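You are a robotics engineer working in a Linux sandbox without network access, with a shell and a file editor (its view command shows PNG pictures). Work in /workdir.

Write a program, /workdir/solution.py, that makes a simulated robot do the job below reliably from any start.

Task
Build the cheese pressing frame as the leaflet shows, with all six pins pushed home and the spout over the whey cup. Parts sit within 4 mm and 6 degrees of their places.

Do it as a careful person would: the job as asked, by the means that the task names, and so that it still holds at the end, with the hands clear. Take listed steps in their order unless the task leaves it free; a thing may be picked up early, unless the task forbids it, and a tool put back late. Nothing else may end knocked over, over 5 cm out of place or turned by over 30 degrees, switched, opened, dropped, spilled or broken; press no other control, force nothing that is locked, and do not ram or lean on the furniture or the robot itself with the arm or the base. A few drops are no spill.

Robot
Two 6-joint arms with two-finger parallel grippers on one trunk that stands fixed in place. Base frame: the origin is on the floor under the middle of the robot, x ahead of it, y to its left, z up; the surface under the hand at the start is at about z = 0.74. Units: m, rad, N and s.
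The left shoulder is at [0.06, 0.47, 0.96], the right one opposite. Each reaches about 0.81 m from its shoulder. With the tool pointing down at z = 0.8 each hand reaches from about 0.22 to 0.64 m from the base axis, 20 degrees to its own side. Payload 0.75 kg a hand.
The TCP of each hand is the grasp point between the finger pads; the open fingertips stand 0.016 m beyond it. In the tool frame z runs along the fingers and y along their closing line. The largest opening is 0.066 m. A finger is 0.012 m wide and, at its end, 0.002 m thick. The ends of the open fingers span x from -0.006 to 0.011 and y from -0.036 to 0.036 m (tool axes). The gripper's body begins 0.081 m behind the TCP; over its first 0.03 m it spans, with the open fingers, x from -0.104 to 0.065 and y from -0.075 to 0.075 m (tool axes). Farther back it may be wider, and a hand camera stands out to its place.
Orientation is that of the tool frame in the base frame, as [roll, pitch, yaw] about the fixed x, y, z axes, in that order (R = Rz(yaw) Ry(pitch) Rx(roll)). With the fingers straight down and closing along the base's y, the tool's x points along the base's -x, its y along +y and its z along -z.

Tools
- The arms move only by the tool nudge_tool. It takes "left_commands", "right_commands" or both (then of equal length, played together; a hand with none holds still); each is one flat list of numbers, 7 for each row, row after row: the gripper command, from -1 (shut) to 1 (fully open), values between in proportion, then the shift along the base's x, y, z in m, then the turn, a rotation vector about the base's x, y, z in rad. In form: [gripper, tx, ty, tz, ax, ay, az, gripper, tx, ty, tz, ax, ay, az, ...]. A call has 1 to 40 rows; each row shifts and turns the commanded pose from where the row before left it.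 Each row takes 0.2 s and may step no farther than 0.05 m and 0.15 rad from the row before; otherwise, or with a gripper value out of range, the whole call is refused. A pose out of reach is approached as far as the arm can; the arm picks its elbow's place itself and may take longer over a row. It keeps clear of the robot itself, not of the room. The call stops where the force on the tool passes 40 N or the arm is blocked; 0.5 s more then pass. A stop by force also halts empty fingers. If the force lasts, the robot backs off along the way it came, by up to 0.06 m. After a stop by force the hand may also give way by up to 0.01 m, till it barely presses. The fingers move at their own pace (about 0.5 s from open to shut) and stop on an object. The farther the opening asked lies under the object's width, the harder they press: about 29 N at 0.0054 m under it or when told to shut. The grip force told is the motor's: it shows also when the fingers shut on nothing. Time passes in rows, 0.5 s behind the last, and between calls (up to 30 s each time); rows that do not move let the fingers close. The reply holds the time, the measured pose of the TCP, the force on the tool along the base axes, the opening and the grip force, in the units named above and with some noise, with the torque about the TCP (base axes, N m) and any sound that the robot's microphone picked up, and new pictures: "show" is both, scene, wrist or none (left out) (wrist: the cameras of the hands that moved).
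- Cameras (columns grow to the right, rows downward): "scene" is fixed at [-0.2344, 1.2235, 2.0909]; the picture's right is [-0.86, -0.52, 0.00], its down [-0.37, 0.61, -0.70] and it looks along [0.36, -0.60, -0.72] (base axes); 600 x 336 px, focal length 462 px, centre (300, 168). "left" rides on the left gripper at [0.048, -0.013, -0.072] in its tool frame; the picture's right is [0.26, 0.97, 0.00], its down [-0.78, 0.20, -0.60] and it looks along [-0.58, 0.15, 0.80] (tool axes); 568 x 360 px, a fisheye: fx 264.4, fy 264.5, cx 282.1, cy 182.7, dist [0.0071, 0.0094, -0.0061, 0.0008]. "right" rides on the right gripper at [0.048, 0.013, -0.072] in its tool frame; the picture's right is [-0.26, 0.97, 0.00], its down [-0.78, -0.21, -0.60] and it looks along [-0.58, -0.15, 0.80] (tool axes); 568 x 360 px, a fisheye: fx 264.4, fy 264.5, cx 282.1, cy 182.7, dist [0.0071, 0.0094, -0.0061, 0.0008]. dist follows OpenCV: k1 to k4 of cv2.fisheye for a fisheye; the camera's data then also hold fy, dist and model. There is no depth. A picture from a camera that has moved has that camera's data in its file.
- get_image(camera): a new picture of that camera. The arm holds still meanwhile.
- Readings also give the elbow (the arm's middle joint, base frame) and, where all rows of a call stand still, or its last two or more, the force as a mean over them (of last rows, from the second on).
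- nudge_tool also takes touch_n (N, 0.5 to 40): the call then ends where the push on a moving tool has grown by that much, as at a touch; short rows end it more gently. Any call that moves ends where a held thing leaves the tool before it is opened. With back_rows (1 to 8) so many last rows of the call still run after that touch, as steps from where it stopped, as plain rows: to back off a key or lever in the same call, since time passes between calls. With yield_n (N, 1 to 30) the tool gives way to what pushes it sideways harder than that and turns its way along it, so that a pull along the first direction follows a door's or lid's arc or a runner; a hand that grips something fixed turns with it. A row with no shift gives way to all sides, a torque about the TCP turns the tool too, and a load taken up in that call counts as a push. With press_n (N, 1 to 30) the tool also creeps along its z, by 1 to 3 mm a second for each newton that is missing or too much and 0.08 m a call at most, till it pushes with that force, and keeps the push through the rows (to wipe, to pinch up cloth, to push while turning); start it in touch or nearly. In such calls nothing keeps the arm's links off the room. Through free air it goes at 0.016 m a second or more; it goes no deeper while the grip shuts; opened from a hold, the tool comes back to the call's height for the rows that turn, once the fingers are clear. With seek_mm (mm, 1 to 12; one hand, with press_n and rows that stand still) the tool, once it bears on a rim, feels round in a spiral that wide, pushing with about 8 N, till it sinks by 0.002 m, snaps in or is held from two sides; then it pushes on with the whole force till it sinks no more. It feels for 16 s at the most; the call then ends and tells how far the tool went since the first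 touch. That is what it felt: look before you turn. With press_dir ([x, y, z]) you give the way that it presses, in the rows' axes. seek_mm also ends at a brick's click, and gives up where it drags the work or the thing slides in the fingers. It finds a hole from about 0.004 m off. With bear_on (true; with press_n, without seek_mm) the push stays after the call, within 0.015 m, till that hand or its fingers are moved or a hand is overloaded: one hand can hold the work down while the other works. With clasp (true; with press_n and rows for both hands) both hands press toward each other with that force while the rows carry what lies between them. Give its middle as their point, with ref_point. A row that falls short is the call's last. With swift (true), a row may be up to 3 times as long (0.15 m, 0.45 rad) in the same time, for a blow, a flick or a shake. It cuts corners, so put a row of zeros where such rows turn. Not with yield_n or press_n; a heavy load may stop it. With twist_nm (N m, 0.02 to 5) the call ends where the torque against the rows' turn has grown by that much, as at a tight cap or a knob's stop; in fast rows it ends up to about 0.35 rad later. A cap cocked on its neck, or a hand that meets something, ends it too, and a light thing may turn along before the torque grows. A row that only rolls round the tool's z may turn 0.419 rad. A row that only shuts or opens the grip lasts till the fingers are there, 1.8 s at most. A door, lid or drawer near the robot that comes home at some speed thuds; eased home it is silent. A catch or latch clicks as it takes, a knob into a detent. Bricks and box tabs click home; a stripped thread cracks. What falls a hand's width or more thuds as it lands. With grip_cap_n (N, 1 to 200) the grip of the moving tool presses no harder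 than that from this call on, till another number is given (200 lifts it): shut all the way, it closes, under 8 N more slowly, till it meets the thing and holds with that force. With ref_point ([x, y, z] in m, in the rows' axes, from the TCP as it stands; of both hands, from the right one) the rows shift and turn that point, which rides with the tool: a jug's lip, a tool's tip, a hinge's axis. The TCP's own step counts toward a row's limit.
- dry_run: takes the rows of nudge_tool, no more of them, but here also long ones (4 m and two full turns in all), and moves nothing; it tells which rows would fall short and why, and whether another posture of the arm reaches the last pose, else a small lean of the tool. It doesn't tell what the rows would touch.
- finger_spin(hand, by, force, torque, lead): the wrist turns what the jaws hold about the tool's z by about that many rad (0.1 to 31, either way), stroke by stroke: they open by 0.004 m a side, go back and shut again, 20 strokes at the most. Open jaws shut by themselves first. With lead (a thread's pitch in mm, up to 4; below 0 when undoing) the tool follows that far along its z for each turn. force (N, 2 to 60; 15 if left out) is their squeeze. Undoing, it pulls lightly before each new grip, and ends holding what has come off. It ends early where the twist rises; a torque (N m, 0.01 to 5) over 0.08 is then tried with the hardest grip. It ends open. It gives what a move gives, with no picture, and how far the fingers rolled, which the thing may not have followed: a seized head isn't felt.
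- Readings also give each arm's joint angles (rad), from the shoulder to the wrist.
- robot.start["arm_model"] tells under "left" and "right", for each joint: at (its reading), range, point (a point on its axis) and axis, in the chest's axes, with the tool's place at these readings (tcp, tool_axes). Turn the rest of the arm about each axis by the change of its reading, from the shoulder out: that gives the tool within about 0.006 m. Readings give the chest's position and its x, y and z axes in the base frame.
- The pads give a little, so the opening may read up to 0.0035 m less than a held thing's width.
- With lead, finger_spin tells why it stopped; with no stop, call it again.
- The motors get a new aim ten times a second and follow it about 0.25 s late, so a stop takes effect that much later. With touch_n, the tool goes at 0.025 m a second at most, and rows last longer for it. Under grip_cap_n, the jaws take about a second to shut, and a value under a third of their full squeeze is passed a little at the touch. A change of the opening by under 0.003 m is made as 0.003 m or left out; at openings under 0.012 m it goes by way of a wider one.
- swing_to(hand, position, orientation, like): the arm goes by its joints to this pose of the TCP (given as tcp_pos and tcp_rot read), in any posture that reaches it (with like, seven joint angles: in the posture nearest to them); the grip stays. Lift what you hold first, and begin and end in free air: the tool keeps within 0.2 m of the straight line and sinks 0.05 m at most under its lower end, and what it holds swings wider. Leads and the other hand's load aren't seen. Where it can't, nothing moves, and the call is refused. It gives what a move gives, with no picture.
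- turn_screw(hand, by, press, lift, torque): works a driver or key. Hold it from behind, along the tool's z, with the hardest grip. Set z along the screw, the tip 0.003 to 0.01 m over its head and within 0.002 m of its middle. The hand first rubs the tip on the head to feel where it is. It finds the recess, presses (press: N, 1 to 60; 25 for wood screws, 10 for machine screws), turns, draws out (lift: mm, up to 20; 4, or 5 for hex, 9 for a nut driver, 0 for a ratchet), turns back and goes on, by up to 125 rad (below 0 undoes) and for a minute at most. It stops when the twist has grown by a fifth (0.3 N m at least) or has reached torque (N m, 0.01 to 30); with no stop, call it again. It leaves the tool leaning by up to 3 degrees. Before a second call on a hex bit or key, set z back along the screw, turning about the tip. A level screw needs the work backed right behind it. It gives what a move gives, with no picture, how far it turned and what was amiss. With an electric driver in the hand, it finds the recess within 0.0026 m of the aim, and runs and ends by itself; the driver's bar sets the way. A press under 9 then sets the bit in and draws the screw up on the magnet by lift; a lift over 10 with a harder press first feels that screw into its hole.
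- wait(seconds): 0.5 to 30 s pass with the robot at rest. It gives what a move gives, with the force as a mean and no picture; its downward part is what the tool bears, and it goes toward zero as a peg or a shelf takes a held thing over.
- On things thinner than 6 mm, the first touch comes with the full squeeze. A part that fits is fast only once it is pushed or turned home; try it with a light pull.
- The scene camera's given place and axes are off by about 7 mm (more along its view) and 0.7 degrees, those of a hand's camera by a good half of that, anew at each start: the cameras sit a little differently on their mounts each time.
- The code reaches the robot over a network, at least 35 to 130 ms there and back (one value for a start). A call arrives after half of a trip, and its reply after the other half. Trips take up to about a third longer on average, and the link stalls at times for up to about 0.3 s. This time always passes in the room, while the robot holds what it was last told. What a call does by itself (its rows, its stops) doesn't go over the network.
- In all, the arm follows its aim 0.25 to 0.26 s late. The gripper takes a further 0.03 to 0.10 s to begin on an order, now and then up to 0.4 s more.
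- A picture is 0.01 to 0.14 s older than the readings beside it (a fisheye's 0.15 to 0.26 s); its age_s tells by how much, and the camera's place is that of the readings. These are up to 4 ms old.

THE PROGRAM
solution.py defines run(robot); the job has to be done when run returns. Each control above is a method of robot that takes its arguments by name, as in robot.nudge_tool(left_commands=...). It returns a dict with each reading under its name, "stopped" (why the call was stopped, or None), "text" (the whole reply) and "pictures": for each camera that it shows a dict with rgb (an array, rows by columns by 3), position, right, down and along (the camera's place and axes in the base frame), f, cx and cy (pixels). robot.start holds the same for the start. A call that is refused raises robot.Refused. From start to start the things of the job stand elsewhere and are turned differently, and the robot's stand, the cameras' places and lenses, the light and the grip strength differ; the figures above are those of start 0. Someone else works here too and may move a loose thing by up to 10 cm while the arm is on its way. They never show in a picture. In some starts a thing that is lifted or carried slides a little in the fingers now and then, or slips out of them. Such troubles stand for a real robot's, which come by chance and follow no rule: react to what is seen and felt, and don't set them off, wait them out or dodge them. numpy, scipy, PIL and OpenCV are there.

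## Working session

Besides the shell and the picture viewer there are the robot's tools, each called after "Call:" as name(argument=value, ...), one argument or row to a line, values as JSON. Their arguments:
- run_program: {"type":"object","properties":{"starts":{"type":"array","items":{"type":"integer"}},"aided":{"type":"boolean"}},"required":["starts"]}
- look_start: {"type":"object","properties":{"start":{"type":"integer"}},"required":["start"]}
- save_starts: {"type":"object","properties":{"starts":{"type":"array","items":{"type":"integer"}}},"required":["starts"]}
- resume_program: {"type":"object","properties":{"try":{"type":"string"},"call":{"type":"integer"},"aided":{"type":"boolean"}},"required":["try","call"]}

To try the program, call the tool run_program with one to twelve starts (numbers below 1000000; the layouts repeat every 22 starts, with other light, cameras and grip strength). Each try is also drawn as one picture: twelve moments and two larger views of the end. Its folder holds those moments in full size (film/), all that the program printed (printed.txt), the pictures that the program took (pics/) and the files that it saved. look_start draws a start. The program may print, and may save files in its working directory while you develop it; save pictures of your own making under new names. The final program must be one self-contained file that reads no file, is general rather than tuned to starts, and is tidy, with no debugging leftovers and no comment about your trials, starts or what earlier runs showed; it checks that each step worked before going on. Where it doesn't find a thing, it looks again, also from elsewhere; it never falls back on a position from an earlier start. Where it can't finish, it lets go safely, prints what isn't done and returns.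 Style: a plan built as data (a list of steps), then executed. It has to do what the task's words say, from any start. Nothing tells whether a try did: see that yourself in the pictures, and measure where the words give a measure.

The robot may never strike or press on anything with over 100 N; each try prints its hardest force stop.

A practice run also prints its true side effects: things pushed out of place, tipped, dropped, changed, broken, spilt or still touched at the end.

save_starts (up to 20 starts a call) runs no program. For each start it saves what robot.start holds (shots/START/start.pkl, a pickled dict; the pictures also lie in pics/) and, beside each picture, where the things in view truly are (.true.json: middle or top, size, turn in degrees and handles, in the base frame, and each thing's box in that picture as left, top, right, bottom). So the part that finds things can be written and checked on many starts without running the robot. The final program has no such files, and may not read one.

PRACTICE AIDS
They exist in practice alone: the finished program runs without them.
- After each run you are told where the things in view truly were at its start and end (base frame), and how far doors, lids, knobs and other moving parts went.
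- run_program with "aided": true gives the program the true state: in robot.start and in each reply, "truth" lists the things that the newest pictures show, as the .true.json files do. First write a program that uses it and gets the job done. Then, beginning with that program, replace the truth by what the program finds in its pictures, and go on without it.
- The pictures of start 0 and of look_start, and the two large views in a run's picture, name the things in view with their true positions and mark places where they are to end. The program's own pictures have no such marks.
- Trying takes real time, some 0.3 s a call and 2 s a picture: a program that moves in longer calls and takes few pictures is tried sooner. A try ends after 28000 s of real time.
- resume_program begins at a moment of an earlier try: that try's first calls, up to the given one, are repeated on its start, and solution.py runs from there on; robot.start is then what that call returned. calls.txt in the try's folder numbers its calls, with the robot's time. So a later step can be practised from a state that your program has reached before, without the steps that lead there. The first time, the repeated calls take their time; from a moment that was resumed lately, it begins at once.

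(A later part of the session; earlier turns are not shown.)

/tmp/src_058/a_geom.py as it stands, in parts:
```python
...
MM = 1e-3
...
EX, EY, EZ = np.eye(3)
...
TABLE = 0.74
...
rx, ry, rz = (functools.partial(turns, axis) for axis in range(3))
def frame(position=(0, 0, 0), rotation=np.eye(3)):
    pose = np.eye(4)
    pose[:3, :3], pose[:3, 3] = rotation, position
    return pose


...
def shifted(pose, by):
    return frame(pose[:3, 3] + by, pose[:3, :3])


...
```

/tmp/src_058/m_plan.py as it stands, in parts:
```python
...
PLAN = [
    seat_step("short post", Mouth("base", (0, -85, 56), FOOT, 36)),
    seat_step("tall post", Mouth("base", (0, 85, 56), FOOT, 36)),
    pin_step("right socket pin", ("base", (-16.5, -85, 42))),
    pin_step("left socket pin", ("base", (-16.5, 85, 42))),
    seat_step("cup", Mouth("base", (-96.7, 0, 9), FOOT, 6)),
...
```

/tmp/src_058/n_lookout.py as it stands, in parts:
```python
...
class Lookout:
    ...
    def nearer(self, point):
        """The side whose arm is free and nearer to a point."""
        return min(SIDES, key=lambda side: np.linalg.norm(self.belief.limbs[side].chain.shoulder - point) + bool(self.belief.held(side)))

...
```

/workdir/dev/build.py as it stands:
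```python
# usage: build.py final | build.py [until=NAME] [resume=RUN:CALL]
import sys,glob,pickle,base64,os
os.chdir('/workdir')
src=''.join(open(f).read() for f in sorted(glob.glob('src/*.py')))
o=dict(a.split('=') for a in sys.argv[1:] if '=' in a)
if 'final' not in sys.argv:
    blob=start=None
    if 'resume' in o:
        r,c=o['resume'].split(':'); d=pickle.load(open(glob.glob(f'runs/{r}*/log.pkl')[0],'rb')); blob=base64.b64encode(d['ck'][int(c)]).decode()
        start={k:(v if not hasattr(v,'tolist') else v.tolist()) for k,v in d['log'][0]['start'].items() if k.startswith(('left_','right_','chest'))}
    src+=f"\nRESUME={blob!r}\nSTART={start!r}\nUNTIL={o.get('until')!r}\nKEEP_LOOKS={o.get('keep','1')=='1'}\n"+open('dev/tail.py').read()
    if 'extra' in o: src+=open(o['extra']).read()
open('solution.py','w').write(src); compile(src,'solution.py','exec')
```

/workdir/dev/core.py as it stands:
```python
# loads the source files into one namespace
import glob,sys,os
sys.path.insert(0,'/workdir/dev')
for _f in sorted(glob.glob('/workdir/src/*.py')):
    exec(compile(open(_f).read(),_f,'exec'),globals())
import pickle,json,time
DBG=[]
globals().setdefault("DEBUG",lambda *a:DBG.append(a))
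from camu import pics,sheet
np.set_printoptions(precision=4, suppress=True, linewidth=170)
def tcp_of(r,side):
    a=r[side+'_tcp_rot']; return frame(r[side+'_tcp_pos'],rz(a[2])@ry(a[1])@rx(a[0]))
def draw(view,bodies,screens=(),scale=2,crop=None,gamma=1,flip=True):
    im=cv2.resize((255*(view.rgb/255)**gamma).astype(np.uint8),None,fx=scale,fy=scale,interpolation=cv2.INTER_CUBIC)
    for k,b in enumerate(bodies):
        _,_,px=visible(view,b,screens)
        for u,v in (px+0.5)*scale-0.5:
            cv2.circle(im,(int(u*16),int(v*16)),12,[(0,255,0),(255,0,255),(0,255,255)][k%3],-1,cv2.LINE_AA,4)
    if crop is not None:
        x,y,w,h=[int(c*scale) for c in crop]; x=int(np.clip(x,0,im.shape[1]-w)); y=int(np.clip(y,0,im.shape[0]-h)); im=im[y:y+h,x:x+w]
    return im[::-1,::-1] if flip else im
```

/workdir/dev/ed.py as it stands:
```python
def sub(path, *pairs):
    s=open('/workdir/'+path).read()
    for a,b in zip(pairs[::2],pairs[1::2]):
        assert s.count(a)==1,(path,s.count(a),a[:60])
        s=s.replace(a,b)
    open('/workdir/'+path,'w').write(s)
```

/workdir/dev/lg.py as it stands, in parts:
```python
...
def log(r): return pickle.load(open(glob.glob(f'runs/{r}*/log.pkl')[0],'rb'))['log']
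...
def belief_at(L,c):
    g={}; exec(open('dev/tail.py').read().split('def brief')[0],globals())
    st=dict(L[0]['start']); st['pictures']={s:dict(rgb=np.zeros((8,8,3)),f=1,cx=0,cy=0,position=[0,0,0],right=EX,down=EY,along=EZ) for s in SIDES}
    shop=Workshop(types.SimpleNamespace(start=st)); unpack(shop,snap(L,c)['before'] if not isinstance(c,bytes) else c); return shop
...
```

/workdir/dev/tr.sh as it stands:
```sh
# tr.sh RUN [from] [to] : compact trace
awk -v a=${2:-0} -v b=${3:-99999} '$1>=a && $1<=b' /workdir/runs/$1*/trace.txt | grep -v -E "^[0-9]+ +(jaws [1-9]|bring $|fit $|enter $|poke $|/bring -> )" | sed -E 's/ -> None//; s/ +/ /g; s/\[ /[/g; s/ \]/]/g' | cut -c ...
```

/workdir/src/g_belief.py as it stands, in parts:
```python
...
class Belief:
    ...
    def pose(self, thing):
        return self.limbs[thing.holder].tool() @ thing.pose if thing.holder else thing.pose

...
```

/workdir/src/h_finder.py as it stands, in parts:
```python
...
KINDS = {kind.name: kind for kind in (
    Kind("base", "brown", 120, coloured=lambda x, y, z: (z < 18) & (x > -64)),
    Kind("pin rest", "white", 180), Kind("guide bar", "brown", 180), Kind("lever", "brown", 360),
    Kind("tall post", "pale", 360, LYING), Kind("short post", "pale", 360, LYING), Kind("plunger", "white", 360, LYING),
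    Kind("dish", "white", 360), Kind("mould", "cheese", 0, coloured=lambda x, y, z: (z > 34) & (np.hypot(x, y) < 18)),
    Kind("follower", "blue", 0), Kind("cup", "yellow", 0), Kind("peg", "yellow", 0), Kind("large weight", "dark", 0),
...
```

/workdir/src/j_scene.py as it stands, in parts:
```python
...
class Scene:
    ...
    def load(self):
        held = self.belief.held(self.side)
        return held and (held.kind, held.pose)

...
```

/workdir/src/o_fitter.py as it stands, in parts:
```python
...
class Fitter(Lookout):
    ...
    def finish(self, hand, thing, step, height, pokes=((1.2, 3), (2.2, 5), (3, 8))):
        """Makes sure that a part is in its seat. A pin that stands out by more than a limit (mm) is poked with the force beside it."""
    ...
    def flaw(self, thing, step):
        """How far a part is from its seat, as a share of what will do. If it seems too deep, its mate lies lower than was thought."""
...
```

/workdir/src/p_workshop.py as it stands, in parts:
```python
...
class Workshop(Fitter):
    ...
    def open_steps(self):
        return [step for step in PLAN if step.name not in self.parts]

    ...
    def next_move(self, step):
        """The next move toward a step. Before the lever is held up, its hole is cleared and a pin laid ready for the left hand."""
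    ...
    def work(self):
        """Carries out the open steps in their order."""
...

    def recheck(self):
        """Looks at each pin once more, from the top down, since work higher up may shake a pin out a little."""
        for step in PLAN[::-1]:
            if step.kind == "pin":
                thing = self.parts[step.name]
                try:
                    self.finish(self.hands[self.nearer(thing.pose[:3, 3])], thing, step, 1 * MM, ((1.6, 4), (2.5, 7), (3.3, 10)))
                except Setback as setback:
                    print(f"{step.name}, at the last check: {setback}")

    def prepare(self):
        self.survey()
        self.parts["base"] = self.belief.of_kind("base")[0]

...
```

```bash
cd /workdir && python - <<'E'
import sys; sys.path.insert(0,'dev')
from ed import sub
sub('src/p_workshop.py',
'''    def recheck(self):
        """Looks at each pin once more, from the top down, since work higher up may shake a pin out a little."""
        for step in PLAN[::-1]:
            if step.kind == "pin":
                thing = self.parts[step.name]
                try:
                    self.finish(self.hands[self.nearer(thing.pose[:3, 3])], thing, step, 1 * MM, ((1.6, 4), (2.5, 7), (3.3, 10)))
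                except Setback as setback:
                    print(f"{step.name}, at the last check: {setback}")
''','''    def recheck(self):
        """Goes over the pins twice more, since later work may shake one out. Only the lever's pivot cannot be fitted anew under load."""
        for pokes in ((1.5, 5), (1.8, 7), (2.8, 10)), ((2.4, 7), (3, 10)):
            for step in [step for step in PLAN[::-1] if step.kind == "pin"]:
                thing = self.parts[step.name]
                try:
                    self.finish(self.hands[self.nearer(thing.pose[:3, 3])], thing, step, 1 * MM, pokes)
                except Setback as setback:
                    print(f"{step.name}, when checked again: {setback}")
                    if self.flaw(thing, step) > 1 and not step.helped:
                        del self.parts[step.name]
            self.work()
''')
E
cat src/g_belief.py
```

```text
# ---------------------------------------------------------------- what is known

@dataclass(eq=False)
class Thing:
    """A part. Its pose is in the base frame, or in the tool's frame while a hand holds it. A fitted one rests on its mates."""
    kind: str
    pose: np.ndarray
    slot: slice
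    holder: str = None
    grip: object = None
    fitted: bool = False
    lost: bool = False
    sightings: int = 0
    misses: tuple = ()      # the holds that have failed to catch it since it was last picked up

    @property
    def shape(self):
        return SHAPES[self.kind]


class Limb:
    """An arm's readings and the estimated errors that lie between them and the true poses."""

    OFFSETS = np.diag(np.array([0.02, 0.012, 0.015, 0.035, 0.035, 0.06]) ** 2)
    DRIFT = spread(1.3 * MM, 0.3 * DEG)
    MOUNT = spread(3.5 * MM, 0.35 * DEG)

    def __init__(self, side, start, claim):
        self.side, self.chain = side, Chain(side, np.array(start["chest position"]))
        self.offsets, self.drift = np.zeros(6), np.zeros(6)
        self.slots = claim(self.OFFSETS), claim(self.DRIFT), claim(self.MOUNT)
        self.joints, self.gap = self.read(start)
        self.mount = inverse(self.chain.pose(self.joints)) @ View(start["pictures"][side]).pose
        self.table_tone = np.array([-0.31, 0.03, 5.1])
        self.anchors = 0        # the pictures that have tied this arm's camera to the base plate

    def read(self, reply):
        """The joint angles that agree best with the readings of the joints and of the tool's pose, and the jaws' opening."""
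        roll, pitch, yaw = reply[self.side + "_tcp_rot"]
        pose = frame(reply[self.side + "_tcp_pos"], rz(yaw) @ ry(pitch) @ rx(roll))
        joints = np.delete(reply[self.side + "_joint angles"], 2)
        weights = 0.55e-3 / np.repeat([0.25 * MM, 1e-3], 3)
        jacobian, miss = self.chain.jacobian(joints) * weights[:, None], step_to(self.chain.pose(joints), pose) * weights
        return joints + np.linalg.solve(jacobian.T @ jacobian + np.eye(6), jacobian.T @ miss), reply[self.side + "_finger_gap"]

    def tool(self):
        """Where the tool truly is."""
        return nudged(self.chain.pose(self.joints + self.offsets), self.drift)


class Table:
    """A map of where the bare table top has been seen, and the fixtures that follow from it."""

    CELL = 5 * MM

    def __init__(self):
        self.xs, self.ys = np.arange(0.08, 1.1, self.CELL), np.arange(-0.9, 0.9, self.CELL)
        self.grid = np.stack(np.meshgrid(self.xs, self.ys, [TABLE], indexing="ij"), -1)[:, :, 0]
        self.seen, self.bare = (np.zeros(self.grid.shape[:2], bool) for _ in range(2))
        self.fixtures, self.beyond, self.top = [Body(SHAPES["leaflet"], frame([0.58, 0, TABLE]))], [], None

    def place_fixtures(self, base):
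        """The leaflet's stand is the gap in the table top behind the base."""
        evidence = np.where(self.bare, 1, -0.6 * self.seen).astype(np.float32)
        stand = np.ones((26, 92), np.float32)
        stand[4:, 4:-4] = -1
        scores = cv2.filter2D(evidence, -1, stand, anchor=(46, 4), borderType=cv2.BORDER_CONSTANT)
        offset = self.grid - base
        scores[(np.abs(offset[..., 0] - 0.24) > 0.1) | (np.abs(offset[..., 1]) > 0.22)] = -np.inf
        corner = self.grid[np.unravel_index(np.argmax(scores), scores.shape)]
        self.fixtures = [Body(SHAPES["leaflet"], frame(corner))]

    def outline(self, things):
        """The top reaches at least as far as the things on it, and on while whole lines of cells are bare.

        Beyond its right end stands a neighbour's work.
        """
        points = np.vstack([carry(thing.pose, thing.shape.skeleton) for thing in things])
        rows, columns = (slice(index.min(), index.max() + 1) for index in self.cells(points[points[:, 0] < 0.72]))

        def widened(span, shares):
            ends = []
            for start, way in ((span.start, -1), (span.stop - 1, 1)):
                beyond = shares[start::way][1:]
                clear = (beyond > 0.85) & (np.minimum.accumulate(beyond) > 0.4)
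                ends.append(start + way * (np.flatnonzero(clear).max(initial=-1) + 1))
            return slice(ends[0], ends[1] + 1)

        rows, columns = widened(rows, self.bare[:, columns].mean(1)), widened(columns, self.bare[rows].mean(0))
        self.top = np.zeros(self.bare.shape, np.uint8)
        self.top[rows, columns] = 1
        self.beyond = [Body(SHAPES["neighbour"], frame([0.53, self.ys[columns.start] - 0.02, TABLE]))]

    def cells(self, points):
        index = np.rint((points[..., :2] - self.grid[0, 0, :2]) / self.CELL).astype(int)
        return np.clip(index[..., 0], 0, len(self.xs) - 1), np.clip(index[..., 1], 0, len(self.ys) - 1)


class Belief:
    """An extended Kalman filter over the errors of both arms and the poses of all things."""

    FLOOR = spread(0.15 * MM, 0.15 * DEG)

    def __init__(self, start):
        self.cov = np.zeros((0, 0))
        self.limbs = {side: Limb(side, start, self._claim) for side in SIDES}
        self.things, self.hints, self.table = [], [], Table()
        self.rng = np.random.default_rng(0)

    def _claim(self, cov):
        size = len(self.cov)
        self.cov = np.pad(self.cov, (0, 6))
        self.cov[size:, size:] = cov
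        return slice(size, size + 6)

    def add(self, kind, pose, cov):
        """Enters a thing that has been found. It takes the place of the nearest lost one of its kind."""
        lost = [thing for thing in self.things if thing.kind == kind and thing.lost]
        if not lost:
            self.things.append(Thing(kind, pose, self._claim(cov)))
            return self.things[-1]
        thing = min(lost, key=lambda thing: np.linalg.norm(thing.pose[:3, 3] - pose[:3, 3]))
        thing.lost, thing.fitted, thing.sightings = False, False, 0
        self.restate(thing, pose, np.zeros((6, len(self.cov))), cov)
        return thing

    def known(self):
        return [thing for thing in self.things if not thing.lost]

    def of_kind(self, kind):
        return [thing for thing in self.known() if thing.kind == kind]

    def missing(self, kind):
        return KINDS[kind].count - len(self.of_kind(kind))

    def occupied(self, kind, pose, others=()):
        """Whether a thing at this pose would lie deep in a known one."""
        core = carry(pose, KINDS[kind].core)
        bodies = [Body(thing.shape, self.pose(thing)) for thing in self.things
                  if not thing.lost and not (thing.kind in FIXED and kind in ("pin", "peg"))]
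        for body in bodies + self.table.fixtures + list(others):
            distances = body.shape.distance(carry(inverse(body.pose), core))
            if (distances < 0).mean() > 0.25 or distances.min() < -6 * MM:
                return True
        return False

    def pose(self, thing):
        return self.limbs[thing.holder].tool() @ thing.pose if thing.holder else thing.pose

    def camera(self, side):
        return self.limbs[side].tool() @ self.limbs[side].mount

    def hand_bodies(self, side):
        limb = self.limbs[side]
        return [Body(finger_shape(limb.gap), limb.tool()), Body(PALM, limb.tool())]

    # Slopes tell how a pose (as a step in the base frame) depends on the whole state.

    def tool_slopes(self, side, point=None):
        limb = self.limbs[side]
        slopes = np.zeros((6, len(self.cov)))
        slopes[:, limb.slots[0]], slopes[:, limb.slots[1]] = limb.chain.jacobian(limb.joints + limb.offsets), np.eye(6)
        return slopes if point is None else leverage(limb.tool()[:3, 3], point) @ slopes

    def camera_slopes(self, side, point):
        limb, slopes = self.limbs[side], self.tool_slopes(side, point)
        slopes[:, limb.slots[2]] = leverage(self.camera(side)[:3, 3], point) @ both(limb.tool()[:3, :3])
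        return slopes

    def slopes(self, thing, point=None):
        origin = self.pose(thing)[:3, 3]
        slopes = self.tool_slopes(thing.holder, origin) if thing.holder else np.zeros((6, len(self.cov)))
        slopes[:, thing.slot] = both(self.limbs[thing.holder].tool()[:3, :3]) if thing.holder else np.eye(6)
        return slopes if point is None else leverage(origin, point) @ slopes

    def doubt(self, slopes):
        return slopes @ self.cov @ slopes.T + spread(0.02 * MM, 0.02 * DEG)

    def absorb(self, slopes, information, pull, floor=FLOOR):
        """Takes in a measurement of the step that the slopes describe, trusting it no better than the floor."""
        damping = np.linalg.inv(np.eye(6) + information @ floor)
        information, pull = damping @ information, damping @ pull
        link = self.cov @ slopes.T
        gain = link @ np.linalg.inv(np.eye(6) + information @ slopes @ link)
        change = gain @ pull
        self.cov = self.cov - gain @ information @ link.T
        self.cov = (self.cov + self.cov.T) / 2
        for limb in self.limbs.values():
            limb.offsets = limb.offsets + change[limb.slots[0]]
            limb.drift = limb.drift + change[limb.slots[1]]
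            limb.mount = nudged(limb.mount, change[limb.slots[2]])
        for thing in self.things:
            thing.pose = nudged(thing.pose, change[thing.slot])

    def restate(self, thing, pose, slopes, cov):
        """Gives a thing a new pose that hangs on the state by the slopes, with some doubt of its own."""
        rows = slopes @ self.cov
        self.cov[thing.slot, :], self.cov[:, thing.slot] = rows, rows.T
        self.cov[thing.slot, thing.slot] = rows @ slopes.T + cov
        thing.pose = pose

    def loosen(self, thing, cov):
        """Adds doubt, given in the base frame, to a thing's pose."""
        axes = both(self.limbs[thing.holder].tool()[:3, :3]) if thing.holder else np.eye(6)
        self.cov[thing.slot, thing.slot] += axes.T @ cov @ axes

    def attach(self, thing, side, grip):
        """The jaws have shut on a thing: they centre it and line it up with their pads."""
        tool = self.limbs[side].tool()
        slopes = both(tool[:3, :3].T) @ (self.slopes(thing) - self.tool_slopes(side, thing.pose[:3, 3]))
        pose, nominal = inverse(tool) @ thing.pose, inverse(grip.tool)
        back = leverage(grip.pad, pose[:3, 3])
        shaken = spread(np.array([0.5, 3, 0.5]) * MM, np.array([12 if grip.makeshift else 4, 1.2, 4]) * DEG)
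        self.restate(thing, pose, slopes, back @ shaken @ back.T)
        thing.holder, thing.grip, thing.fitted = side, grip, False
        slopes = np.zeros((6, len(self.cov)))
        slopes[:, thing.slot] = np.linalg.inv(back)
        firm = (0 if grip.makeshift else 1) / ((4 if thing.kind == "dish" else 1.2) * DEG) ** 2
        information = np.diag([0, 1 / (0.5 * MM) ** 2, 0, firm, 0, firm])
        self.absorb(slopes, information, information @ slopes[:, thing.slot] @ step_to(pose, nominal))

    def detach(self, thing, cov):
        pose, slopes = self.pose(thing), self.slopes(thing)
        thing.holder = None
        self.restate(thing, pose, slopes, cov)

    def tie(self, thing, mate, pose, cov):
        """Takes a thing to be at a pose that hangs on a mate, give or take the covariance."""
        self.restate(thing, pose, self.slopes(mate, pose[:3, 3]), cov)

    def lay_pins(self):
        """A pin's roll does not show, so it is taken to lie level; and no pin lies in the table."""
        for pin in self.of_kind("pin"):
            if not (pin.holder or pin.fitted) and abs(pin.pose[2, 0]) < 0.9:
                beside = unit(np.cross(EZ, pin.pose[:3, 0]))
                pin.pose = frame(pin.pose[:3, 3], np.column_stack([pin.pose[:3, 0], beside, np.cross(pin.pose[:3, 0], beside)]))
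                points = carry(pin.pose, pin.shape.skeleton)
                lowest = points[np.argmin(points[:, 2])]
                if lowest[2] < TABLE - 0.3 * MM:
                    information = np.diag([0, 0, 1 / (0.5 * MM) ** 2, 0, 0, 0])
                    self.absorb(self.slopes(pin, lowest), information, information[2] * (TABLE - lowest[2]))

    def held(self, side):
        return next((thing for thing in self.things if thing.holder == side), None)

    def read(self, reply):
        """Takes in new readings. The farther an arm has gone, the more of its drift is new."""
        for limb in self.limbs.values():
            joints, limb.gap = limb.read(reply)
            keep = np.exp(-np.linalg.norm(joints - limb.joints) / 0.5)
            limb.joints, limb.drift, slot = joints, limb.drift * keep, limb.slots[1]
            self.cov[slot, :] *= keep
            self.cov[:, slot] *= keep
            self.cov[slot, slot] += (1 - keep ** 2) * limb.DRIFT
```

```bash
cd /workdir/dev && cat > ro1.py <<'E'
from lg import *
for r in sys.argv[1:]:
    d=pickle.load(open(glob.glob(f'runs/{r}*/log.pkl')[0],'rb')); c=sorted(d['ck'])[-1]
    for name in ('right socket pin','right bar pin','left socket pin','left bar pin','plunger pin'):
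      for mode in ('out','table'):
        shop=belief_at(d['log'],d['ck'][c]); b=shop.belief
        t=shop.parts.pop(name); step=shop.open_steps()[0]
        if mode=='out': t.pose=shifted(t.pose,-0.008*EX)
        else: t.pose=frame([t.pose[0,3]-0.03,shop.parts['base'].pose[1,3]+0.2,TABLE],rz(0.7))@KINDS['pin'].resting; t.fitted=False
        m=shop.next_move(step); print(r,name,mode,round(m.cost,1),m.pick and m.pick.side,m.spot is not None)
E
python ro1.py 067_start57 067_start111; cd ..; python dev/build.py
```

```text
067_start57 right socket pin out 2.3 right False
067_start57 right socket pin table 3.3 left True
067_start57 right bar pin out 0.1 right False
067_start57 right bar pin table 0.3 right False
067_start57 left socket pin out 2.3 left False
067_start57 left socket pin table 0.8 left False
067_start57 left bar pin out 0.2 left False
067_start57 left bar pin table 0.2 left False
067_start57 plunger pin out 0.1 right False
067_start57 plunger pin table 0.1 left False
067_start111 right socket pin out 2.2 left False
067_start111 right socket pin table 2.2 left False
067_start111 right bar pin out 0.3 right False
067_start111 right bar pin table 0.7 left False
067_start111 left socket pin out 0.8 left False
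067_start111 left socket pin table 0.6 left False
067_start111 left bar pin out 0.2 left False
067_start111 left bar pin table 0.2 left False
067_start111 plunger pin out 0.0 left False
067_start111 plunger pin table 0.1 left False
```

Call:
run_program(
  starts=[69,49,51],
)

```text
start 69: the program ran to its end; ended at 1828 s after 1010 calls; force stops 0; side effects: none; picture: runs/068_start69/film.png
truly, at the start (base frame, m): tall post middle [0.697, 0.375, 0.753], turned 92.0 degrees; short post middle [0.607, 0.325, 0.753], turned 127.0 degrees; spouted dish middle [0.608, -0.133, 0.754], turned -6.0 degrees; baby cheese mould middle [0.676, -0.318, 0.77], turned -26.0 degrees; blue follower middle [0.452, -0.061, 0.755], turned -95.0 degrees; guide bar middle [0.468, 0.353, 0.749], turned -98.0 degrees; forked plunger middle [0.387, 0.437, 0.75], turned -72.0 degrees; press lever middle [0.612, 0.094, 0.751], turned 69.0 degrees; weight peg middle [0.412, -0.397, 0.78], turned -149.0 degrees; knobbed pin middle [0.325, -0.098, 0.756], turned -128.0 degrees; knobbed pin middle [0.368, -0.009, 0.748], turned -111.0 degrees; knobbed pin middle [0.352, -0.238, 0.756], turned -83.0 degrees; knobbed pin middle [0.369, 0.068, 0.751], turned -122.0 degrees; knobbed pin middle [0.287, -0.237, 0.748], turned -173.0 degrees; knobbed pin middle [0.524, -0.306, 0.748], turned -90.0 degrees; large iron weight middle [0.462, -0.18, 0.748], turned -89.0 degrees
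truly, at the end (base frame, m): tall post middle [0.48, 0.183, 0.859], turned 90.0 degrees; short post middle [0.48, 0.014, 0.838], turned 89.0 degrees; spouted dish middle [0.462, 0.098, 0.775], turned -90.0 degrees; baby cheese mould middle [0.48, 0.099, 0.794], turned 39.0 degrees; blue follower middle [0.481, 0.098, 0.821], turned -76.0 degrees; guide bar middle [0.48, 0.098, 0.885], turned -90.0 degrees; forked plunger middle [0.48, 0.097, 0.895], turned 90.0 degrees; press lever middle [0.48, 0.064, 0.937], turned -90.0 degrees; weight peg middle [0.48, -0.056, 0.968], turned 168.0 degrees; knobbed pin middle [0.471, 0.184, 0.783], turned -90.0 degrees; knobbed pin middle [0.478, 0.097, 0.939], turned -89.0 degrees; knobbed pin middle [0.472, 0.015, 0.782], turned -89.0 degrees; knobbed pin middle [0.477, 0.014, 0.902], turned -89.0 degrees; large iron weight middle [0.48, -0.055, 0.954], turned -119.0 degrees; middling iron weight middle [0.479, -0.056, 0.97], turned -121.0 degrees; small iron weight middle [0.479, -0.057, 0.986], turned -35.0 degrees
guide bar: the guide bar does not go in
calls 1010 pics 238 real 2115 s, in calls 1975 s; shortpost@56 tallpost@87 tallpost@108 rightsock@146 leftsocke@179 cup@215 dish@243 dish@266 mould@299 follower@331 guidebar@364 guidebar@412 guidebar@421 rightbarp@477 leftbarpi@532 plunger@581 lever@612 lever@637 pivotpin@692 pivotpin@715 pivotpin@734 plungerpi@776 peg@808 largeweig@839 middlingw@871 smallweig@902 recheck@932

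start 49: the program ran to its end; ended at 712 s after 282 calls; force stops 0; side effects: none; picture: runs/068_start49/film.png
truly, at the start (base frame, m): tall post middle [0.629, 0.537, 0.753], turned 102.0 degrees; short post middle [0.546, 0.56, 0.753], turned 106.0 degrees; spouted dish middle [0.552, -0.023, 0.754], turned -25.0 degrees; baby cheese mould middle [0.62, -0.249, 0.77], turned 156.0 degrees; blue follower middle [0.423, 0.012, 0.755], turned -84.0 degrees; guide bar middle [0.424, 0.436, 0.749], turned -84.0 degrees; forked plunger middle [0.372, 0.623, 0.75], turned -91.0 degrees; press lever middle [0.511, 0.214, 0.751], turned -86.0 degrees; weight peg middle [0.238, -0.195, 0.78], turned -122.0 degrees; knobbed pin middle [0.265, 0.123, 0.748], turned 52.0 degrees; knobbed pin middle [0.409, -0.264, 0.748], turned -124.0 degrees; knobbed pin middle [0.316, -0.311, 0.748], turned -45.0 degrees; knobbed pin middle [0.357, 0.108, 0.748], turned -176.0 degrees; knobbed pin middle [0.502, -0.263, 0.748], turned -162.0 degrees; knobbed pin middle [0.384, -0.087, 0.748], turned -130.0 degrees; large iron weight middle [0.424, -0.072, 0.748], turned -85.0 degrees
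truly, at the end (base frame, m): tall post middle [0.629, 0.537, 0.753], turned 102.0 degrees; short post middle [0.359, 0.056, 0.768], turned -22.0 degrees; spouted dish middle [0.552, -0.023, 0.754], turned -25.0 degrees; baby cheese mould middle [0.62, -0.249, 0.77], turned 156.0 degrees; blue follower middle [0.421, -0.009, 0.755], turned -79.0 degrees; guide bar middle [0.424, 0.436, 0.749], turned -84.0 degrees; forked plunger middle [0.372, 0.623, 0.75], turned -91.0 degrees; press lever middle [0.511, 0.214, 0.751], turned -86.0 degrees; weight peg middle [0.238, -0.195, 0.78], turned -122.0 degrees; knobbed pin middle [0.265, 0.123, 0.748], turned 52.0 degrees; knobbed pin middle [0.409, -0.264, 0.748], turned -124.0 degrees; knobbed pin middle [0.316, -0.311, 0.748], turned -45.0 degrees; knobbed pin middle [0.357, 0.108, 0.748], turned -176.0 degrees; knobbed pin middle [0.502, -0.263, 0.748], turned -162.0 degrees; knobbed pin middle [0.384, -0.087, 0.748], turned -130.0 degrees; large iron weight middle [0.424, -0.072, 0.748], turned -85.0 degrees
short post: the short post is not in its place
short post: the jaws have not caught the short post
short post: the jaws have not caught the short post
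short post: the jaws have not caught the short post
short post: the jaws have not caught the short post
short post: the jaws have not caught the short post
short post: the jaws have not caught the short post
short post: the jaws have not caught the short post
short post: the jaws have not caught the short post
short post: the jaws have not caught the short post
short post: the jaws have not caught the short post
short post: the jaws have not caught the short post
short post: the jaws have not caught the short post
short post: the jaws have not caught the short post
HOPELESS the short post could not be fitted
calls 282 pics 63 real 577 s, in calls 499 s; shortpost@39 shortpost@78 shortpost@91 shortpost@107 shortpost@121 shortpost@148 shortpost@162 shortpost@177 shortpost@191 shortpost@206 shortpost@220 shortpost@237 shortpost@251 shortpost@266

start 51: the program ran to its end; ended at 2022 s after 1075 calls; force stops 0; side effects: none; picture: runs/068_start51/film.png
truly, at the start (base frame, m): tall post middle [0.615, 0.464, 0.753], turned 76.0 degrees; short post middle [0.433, 0.48, 0.753], turned 113.0 degrees; spouted dish middle [0.523, -0.062, 0.754], turned -7.0 degrees; baby cheese mould middle [0.684, -0.201, 0.77], turned 51.0 degrees; blue follower middle [0.403, -0.007, 0.755], turned -99.0 degrees; guide bar middle [0.241, 0.379, 0.749], turned -91.0 degrees; forked plunger middle [0.337, 0.401, 0.75], turned -73.0 degrees; press lever middle [0.522, 0.196, 0.751], turned -87.0 degrees; weight peg middle [0.482, -0.217, 0.78], turned -106.0 degrees; knobbed pin middle [0.272, 0.192, 0.748], turned 3.0 degrees; knobbed pin middle [0.394, -0.182, 0.748], turned -98.0 degrees; knobbed pin middle [0.278, -0.342, 0.748], turned -127.0 degrees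; knobbed pin middle [0.502, -0.294, 0.748], turned -12.0 degrees; knobbed pin middle [0.315, 0.078, 0.748], turned 105.0 degrees; knobbed pin middle [0.436, -0.407, 0.748], turned -119.0 degrees; large iron weight middle [0.394, -0.133, 0.748], turned -72.0 degrees
truly, at the end (base frame, m): tall post middle [0.43, 0.233, 0.859], turned 90.0 degrees; short post middle [0.43, 0.064, 0.838], turned 90.0 degrees; spouted dish middle [0.413, 0.149, 0.775], turned -90.0 degrees; baby cheese mould middle [0.431, 0.149, 0.794], turned -122.0 degrees; blue follower middle [0.431, 0.15, 0.821], turned -114.0 degrees; guide bar middle [0.431, 0.147, 0.885], turned 90.0 degrees; forked plunger middle [0.431, 0.147, 0.895], turned 90.0 degrees; press lever middle [0.431, 0.111, 0.937], turned -90.0 degrees; weight peg middle [0.431, -0.007, 0.968], turned -161.0 degrees; knobbed pin middle [0.422, 0.065, 0.782], turned -90.0 degrees; knobbed pin middle [0.428, 0.23, 0.942], turned -89.0 degrees; knobbed pin middle [0.428, 0.063, 0.902], turned -90.0 degrees; knobbed pin middle [0.421, 0.234, 0.783], turned -88.0 degrees; knobbed pin middle [0.429, 0.145, 0.939], turned -109.0 degrees; large iron weight middle [0.431, -0.008, 0.954], turned -138.0 degrees; middling iron weight middle [0.431, -0.008, 0.97], turned 151.0 degrees
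tall post: the tall post is not where it was
lever: the lever is not in its place
calls 1075 pics 250 real 2368 s, in calls 2201 s; shortpost@54 tallpost@83 tallpost@87 tallpost@114 rightsock@144 leftsocke@177 cup@210 dish@241 dish@263 mould@302 mould@326 follower@357 guidebar@387 guidebar@409 rightbarp@457 leftbarpi@514 leftbarpi@536 plunger@588 lever@618 lever@665 pivotpin@684 pivotpin@708 pivotpin@727 plungerpi@788 plungerpi@813 peg@846 largeweig@880 middlingw@914 smallweig@947 recheck@978
```

```bash
cd /workdir; bash dev/tr.sh 068_start49 39 125 | cut -c1-170
```

```text
39 look r 7 dtool [0.2 0.7 0.3]
39 ==== STEP short post call 39
39 next_move short post -> move short post 0.2 
39 take short post left c0.0+0.2 w26 gap46 z[0 87 -50] x[0 50 87] at[0 -8 99]
42 travel_to err[1.1 -0.2 0.4 -0.1 -0.3 -0.3]
43 look l 6 dtool [0.4 -1. 1.3]
45 glide err[-1.8 -1.9 -0. 0.1 0.3 -0.1]
46 look l 5 dtool [-0.4 -0. 0.2]
47 glide err[1.4 -0.5 -0. -0.1 -0. -0.3]
48 steer err[-0.2 0.5 0.3 0.1 -0.7 -0.4]
49 steer err[-0.2 1. -0.2 0.1 -0.8 -0.4]
50 jaws 0.0m 25.3
51 glide err[-0. 0.8 -0.5 0.2 0.3 0.1]
52 look l 3 held:True dtool [0.4 -0.2 0.] dheld [-0. -0.2 0. 0.7 0. -0.3]
54 travel_to err[2.1 1.2 0.1 0.2 -0.2 0.1]
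55 look l 4 -short post held:False dtool [0.9 -0.4 -1.4] dheld [-0. 0. -0. -0. -0. -0.]
56 glide err[-0.2 0.5 -0.9 0. 0.5 0.5]
57 look l 4 held:True dtool [0.2 0.1 -0.4] dheld [-3.9 -2. 0.7 -0. -0.1 1.2]
58 steer err[-0.6 -0.2 -0.8 -0. -0.4 -0.1]
59 steer err[-0.3 -0.2 0.6 -0.1 -0.4 -0.1]
60 steer err[-1. 0.8 -1.3 -0. -0.2 -0.1]
61 steer err[1.4 -0.9 -0.1 -0. -0.1 0.]
62 steer err[0.7 0. -0.4 0.3 0.3 0.]
63 push 0.4N err[0.1 0.9 -0.7 0.2 0.6 -0.]
63 slide 28.0m -> 27.3m 
64 look l 7 held:True dtool [0.2 0.1 -0.5] dheld [-0.2 -1. -0.2 0. -0.2 0.6]
65 push 0.4N err[-0.7 0.5 0. -0. 0.3 -0.2]
66 push 1.5N err[-1.6 1.2 -4.2 0.4 0.9 0.1]
66 slide -1.0m -> -5.2m 
68 look l 6 -short post held:False dtool [0.1 -0. -0.5] dheld [-0. -0. -0. 0. -0. 0.]
70 glide err[-0.7 0.7 3.5 -0.4 0.3 -0.1]
71 look l 7 -short post dtool [0.2 -0.1 0.6]
74 look l 9 -short post dtool [0.2 -0.3 0.1]
76 look l 7 dtool [-0.4 0.5 -2.1]
78 look l 12 dtool [-0.5 -0.2 -0.7]
78 review -> True off[2. 2.4 -4.8] rot[-0.7 4.1 0.] h-4.6
78 SETBACK the short post is not in its place
78 ==== STEP short post call 78
78 next_move short post -> move short post 0.0 
78 take short post right c0.0+0.0 w26 gap46 z[0 87 -50] x[0 50 87] at[0 -8 76]
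81 travel_to err[-0.8 -0.5 0.5 0.1 0.2 -0.1]
82 look r 4 -pin LOST pin dtool [-1.9 2.8 1.1]
84 glide err[-0.6 -0. -0.5 -0.1 -0. 0.3]
85 look r 3 dtool [0.4 0.5 0.1]
86 glide err[0.5 -0.1 0.4 0.2 0.1 -0.3]
87 steer err[0.1 -0.8 -0.4 0.1 0.1 -0.3]
88 steer err[0.5 0.3 -0.3 0.1 0.1 -0.4]
89 jaws 0.0m 0.0
91 glide err[-0.4 -2.2 1.1 -0.1 -0.4 0.1]
91 /take !! Setback('the jaws have not caught the short post')
91 SETBACK the jaws have not caught the short post
91 ==== STEP short post call 91
95 look l 14 NEW pin dtool [-0.2 0.4 -1.8]
95 next_move short post -> move short post 0.4 
95 take short post left c0.0+0.4 w26 gap46 z[0 80 -60] x[0 60 80] at[0 -7 100]
97 travel_to err[0.4 0.8 2.8 -0.2 -0.2 -0.1]
98 look l 8 -short post dtool [0.5 -0.2 -0.2]
100 glide err[-0.7 -1.3 -0.6 -0.1 -0.2 -0.3]
101 look l 6 -short post dtool [0.7 -0.1 -0.1]
102 glide err[0.8 -0.3 -0.4 -0.1 -0.1 0.2]
103 steer err[-0.5 1.1 -0. 0. 0.1 0.1]
104 steer err[-0.2 -0.4 0.4 0. 0. 0.1]
105 jaws 0.0m 0.0
107 glide err[-2.2 -0.4 1. -0.1 -0.1 -0.]
107 /take !! Setback('the jaws have not caught the short post')
107 SETBACK the jaws have not caught the short post
107 ==== STEP short post call 107
107 next_move short post -> move short post 0.5 
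107 take short post right c0.3+0.2 w26 gap46 z[0 87 -50] x[0 50 87] at[0 -8 99]
110 travel_to err[0.8 -0.5 -0. -0.4 0. -0.1]
112 look r 5 -short post dtool [0.2 1.2 0.2]
114 glide err[0.1 -0.2 0.3 -0.2 0. 0.2]
115 look r 5 -short post -pin LOST pin dtool [0.5 0.4 0.5]
116 glide err[-0.9 -0.4 -1.5 0.2 -0. -0.]
117 steer err[0.7 0.1 1. 0.4 0.1 -0.2]
118 steer err[-1.3 0.3 0.6 0.4 0.1 -0.]
119 jaws 0.0m 0.0
121 glide err[0.9 -1.5 3.1 0.2 -0.2 -0.2]
121 /take !! Setback('the jaws have not caught the short post')
121 SETBACK the jaws have not caught the short post
121 ==== STEP short post call 121
```

View /workdir/runs/068_start49/film.png

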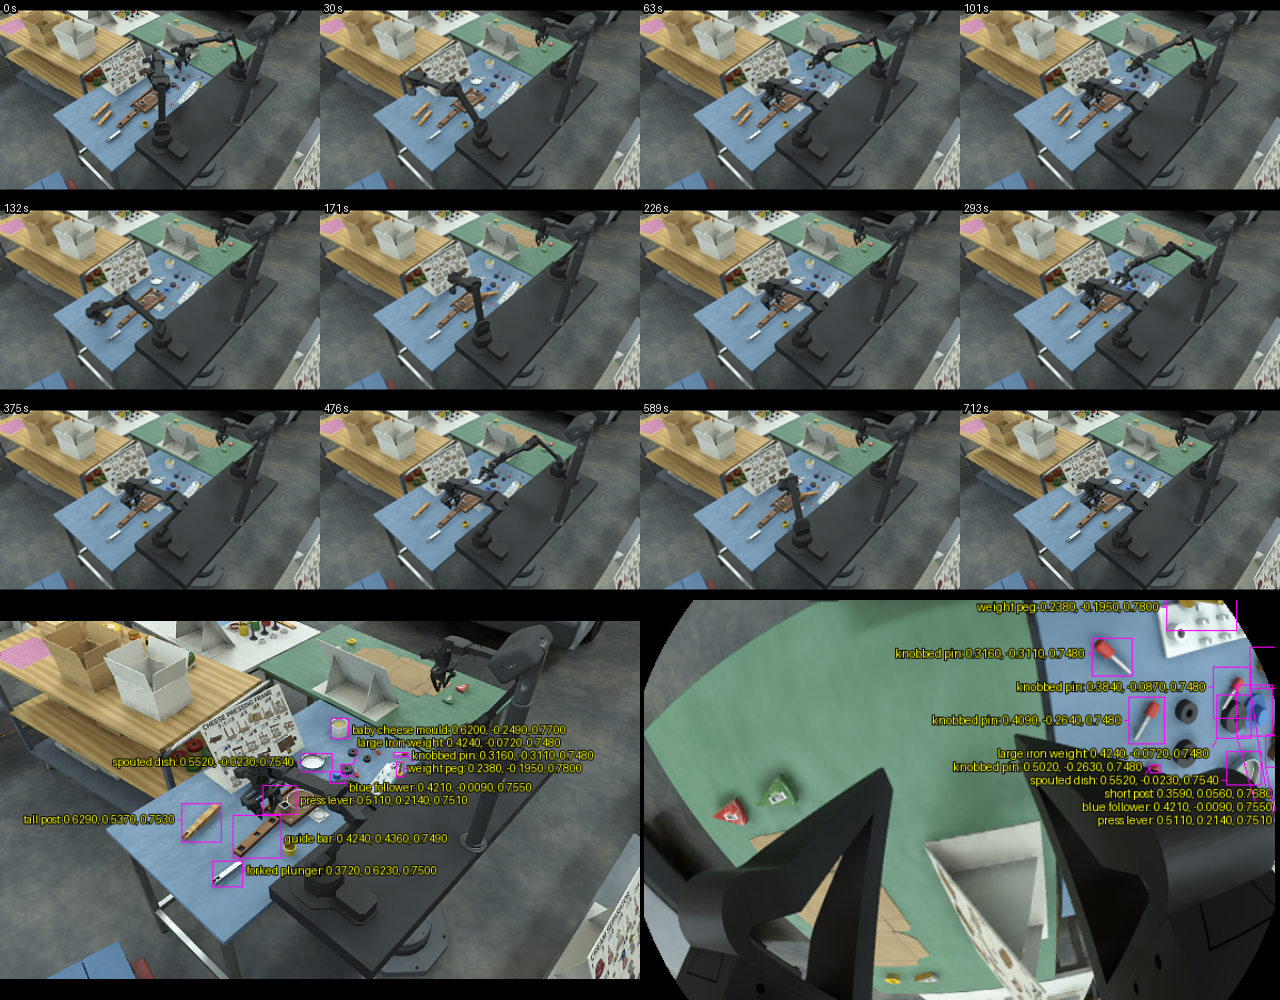

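```bash
cd /workdir && python dev/lg.py 068_start49 52 55 57 64 68 71 s=1.1 c=2
```

```text
(no output)
```

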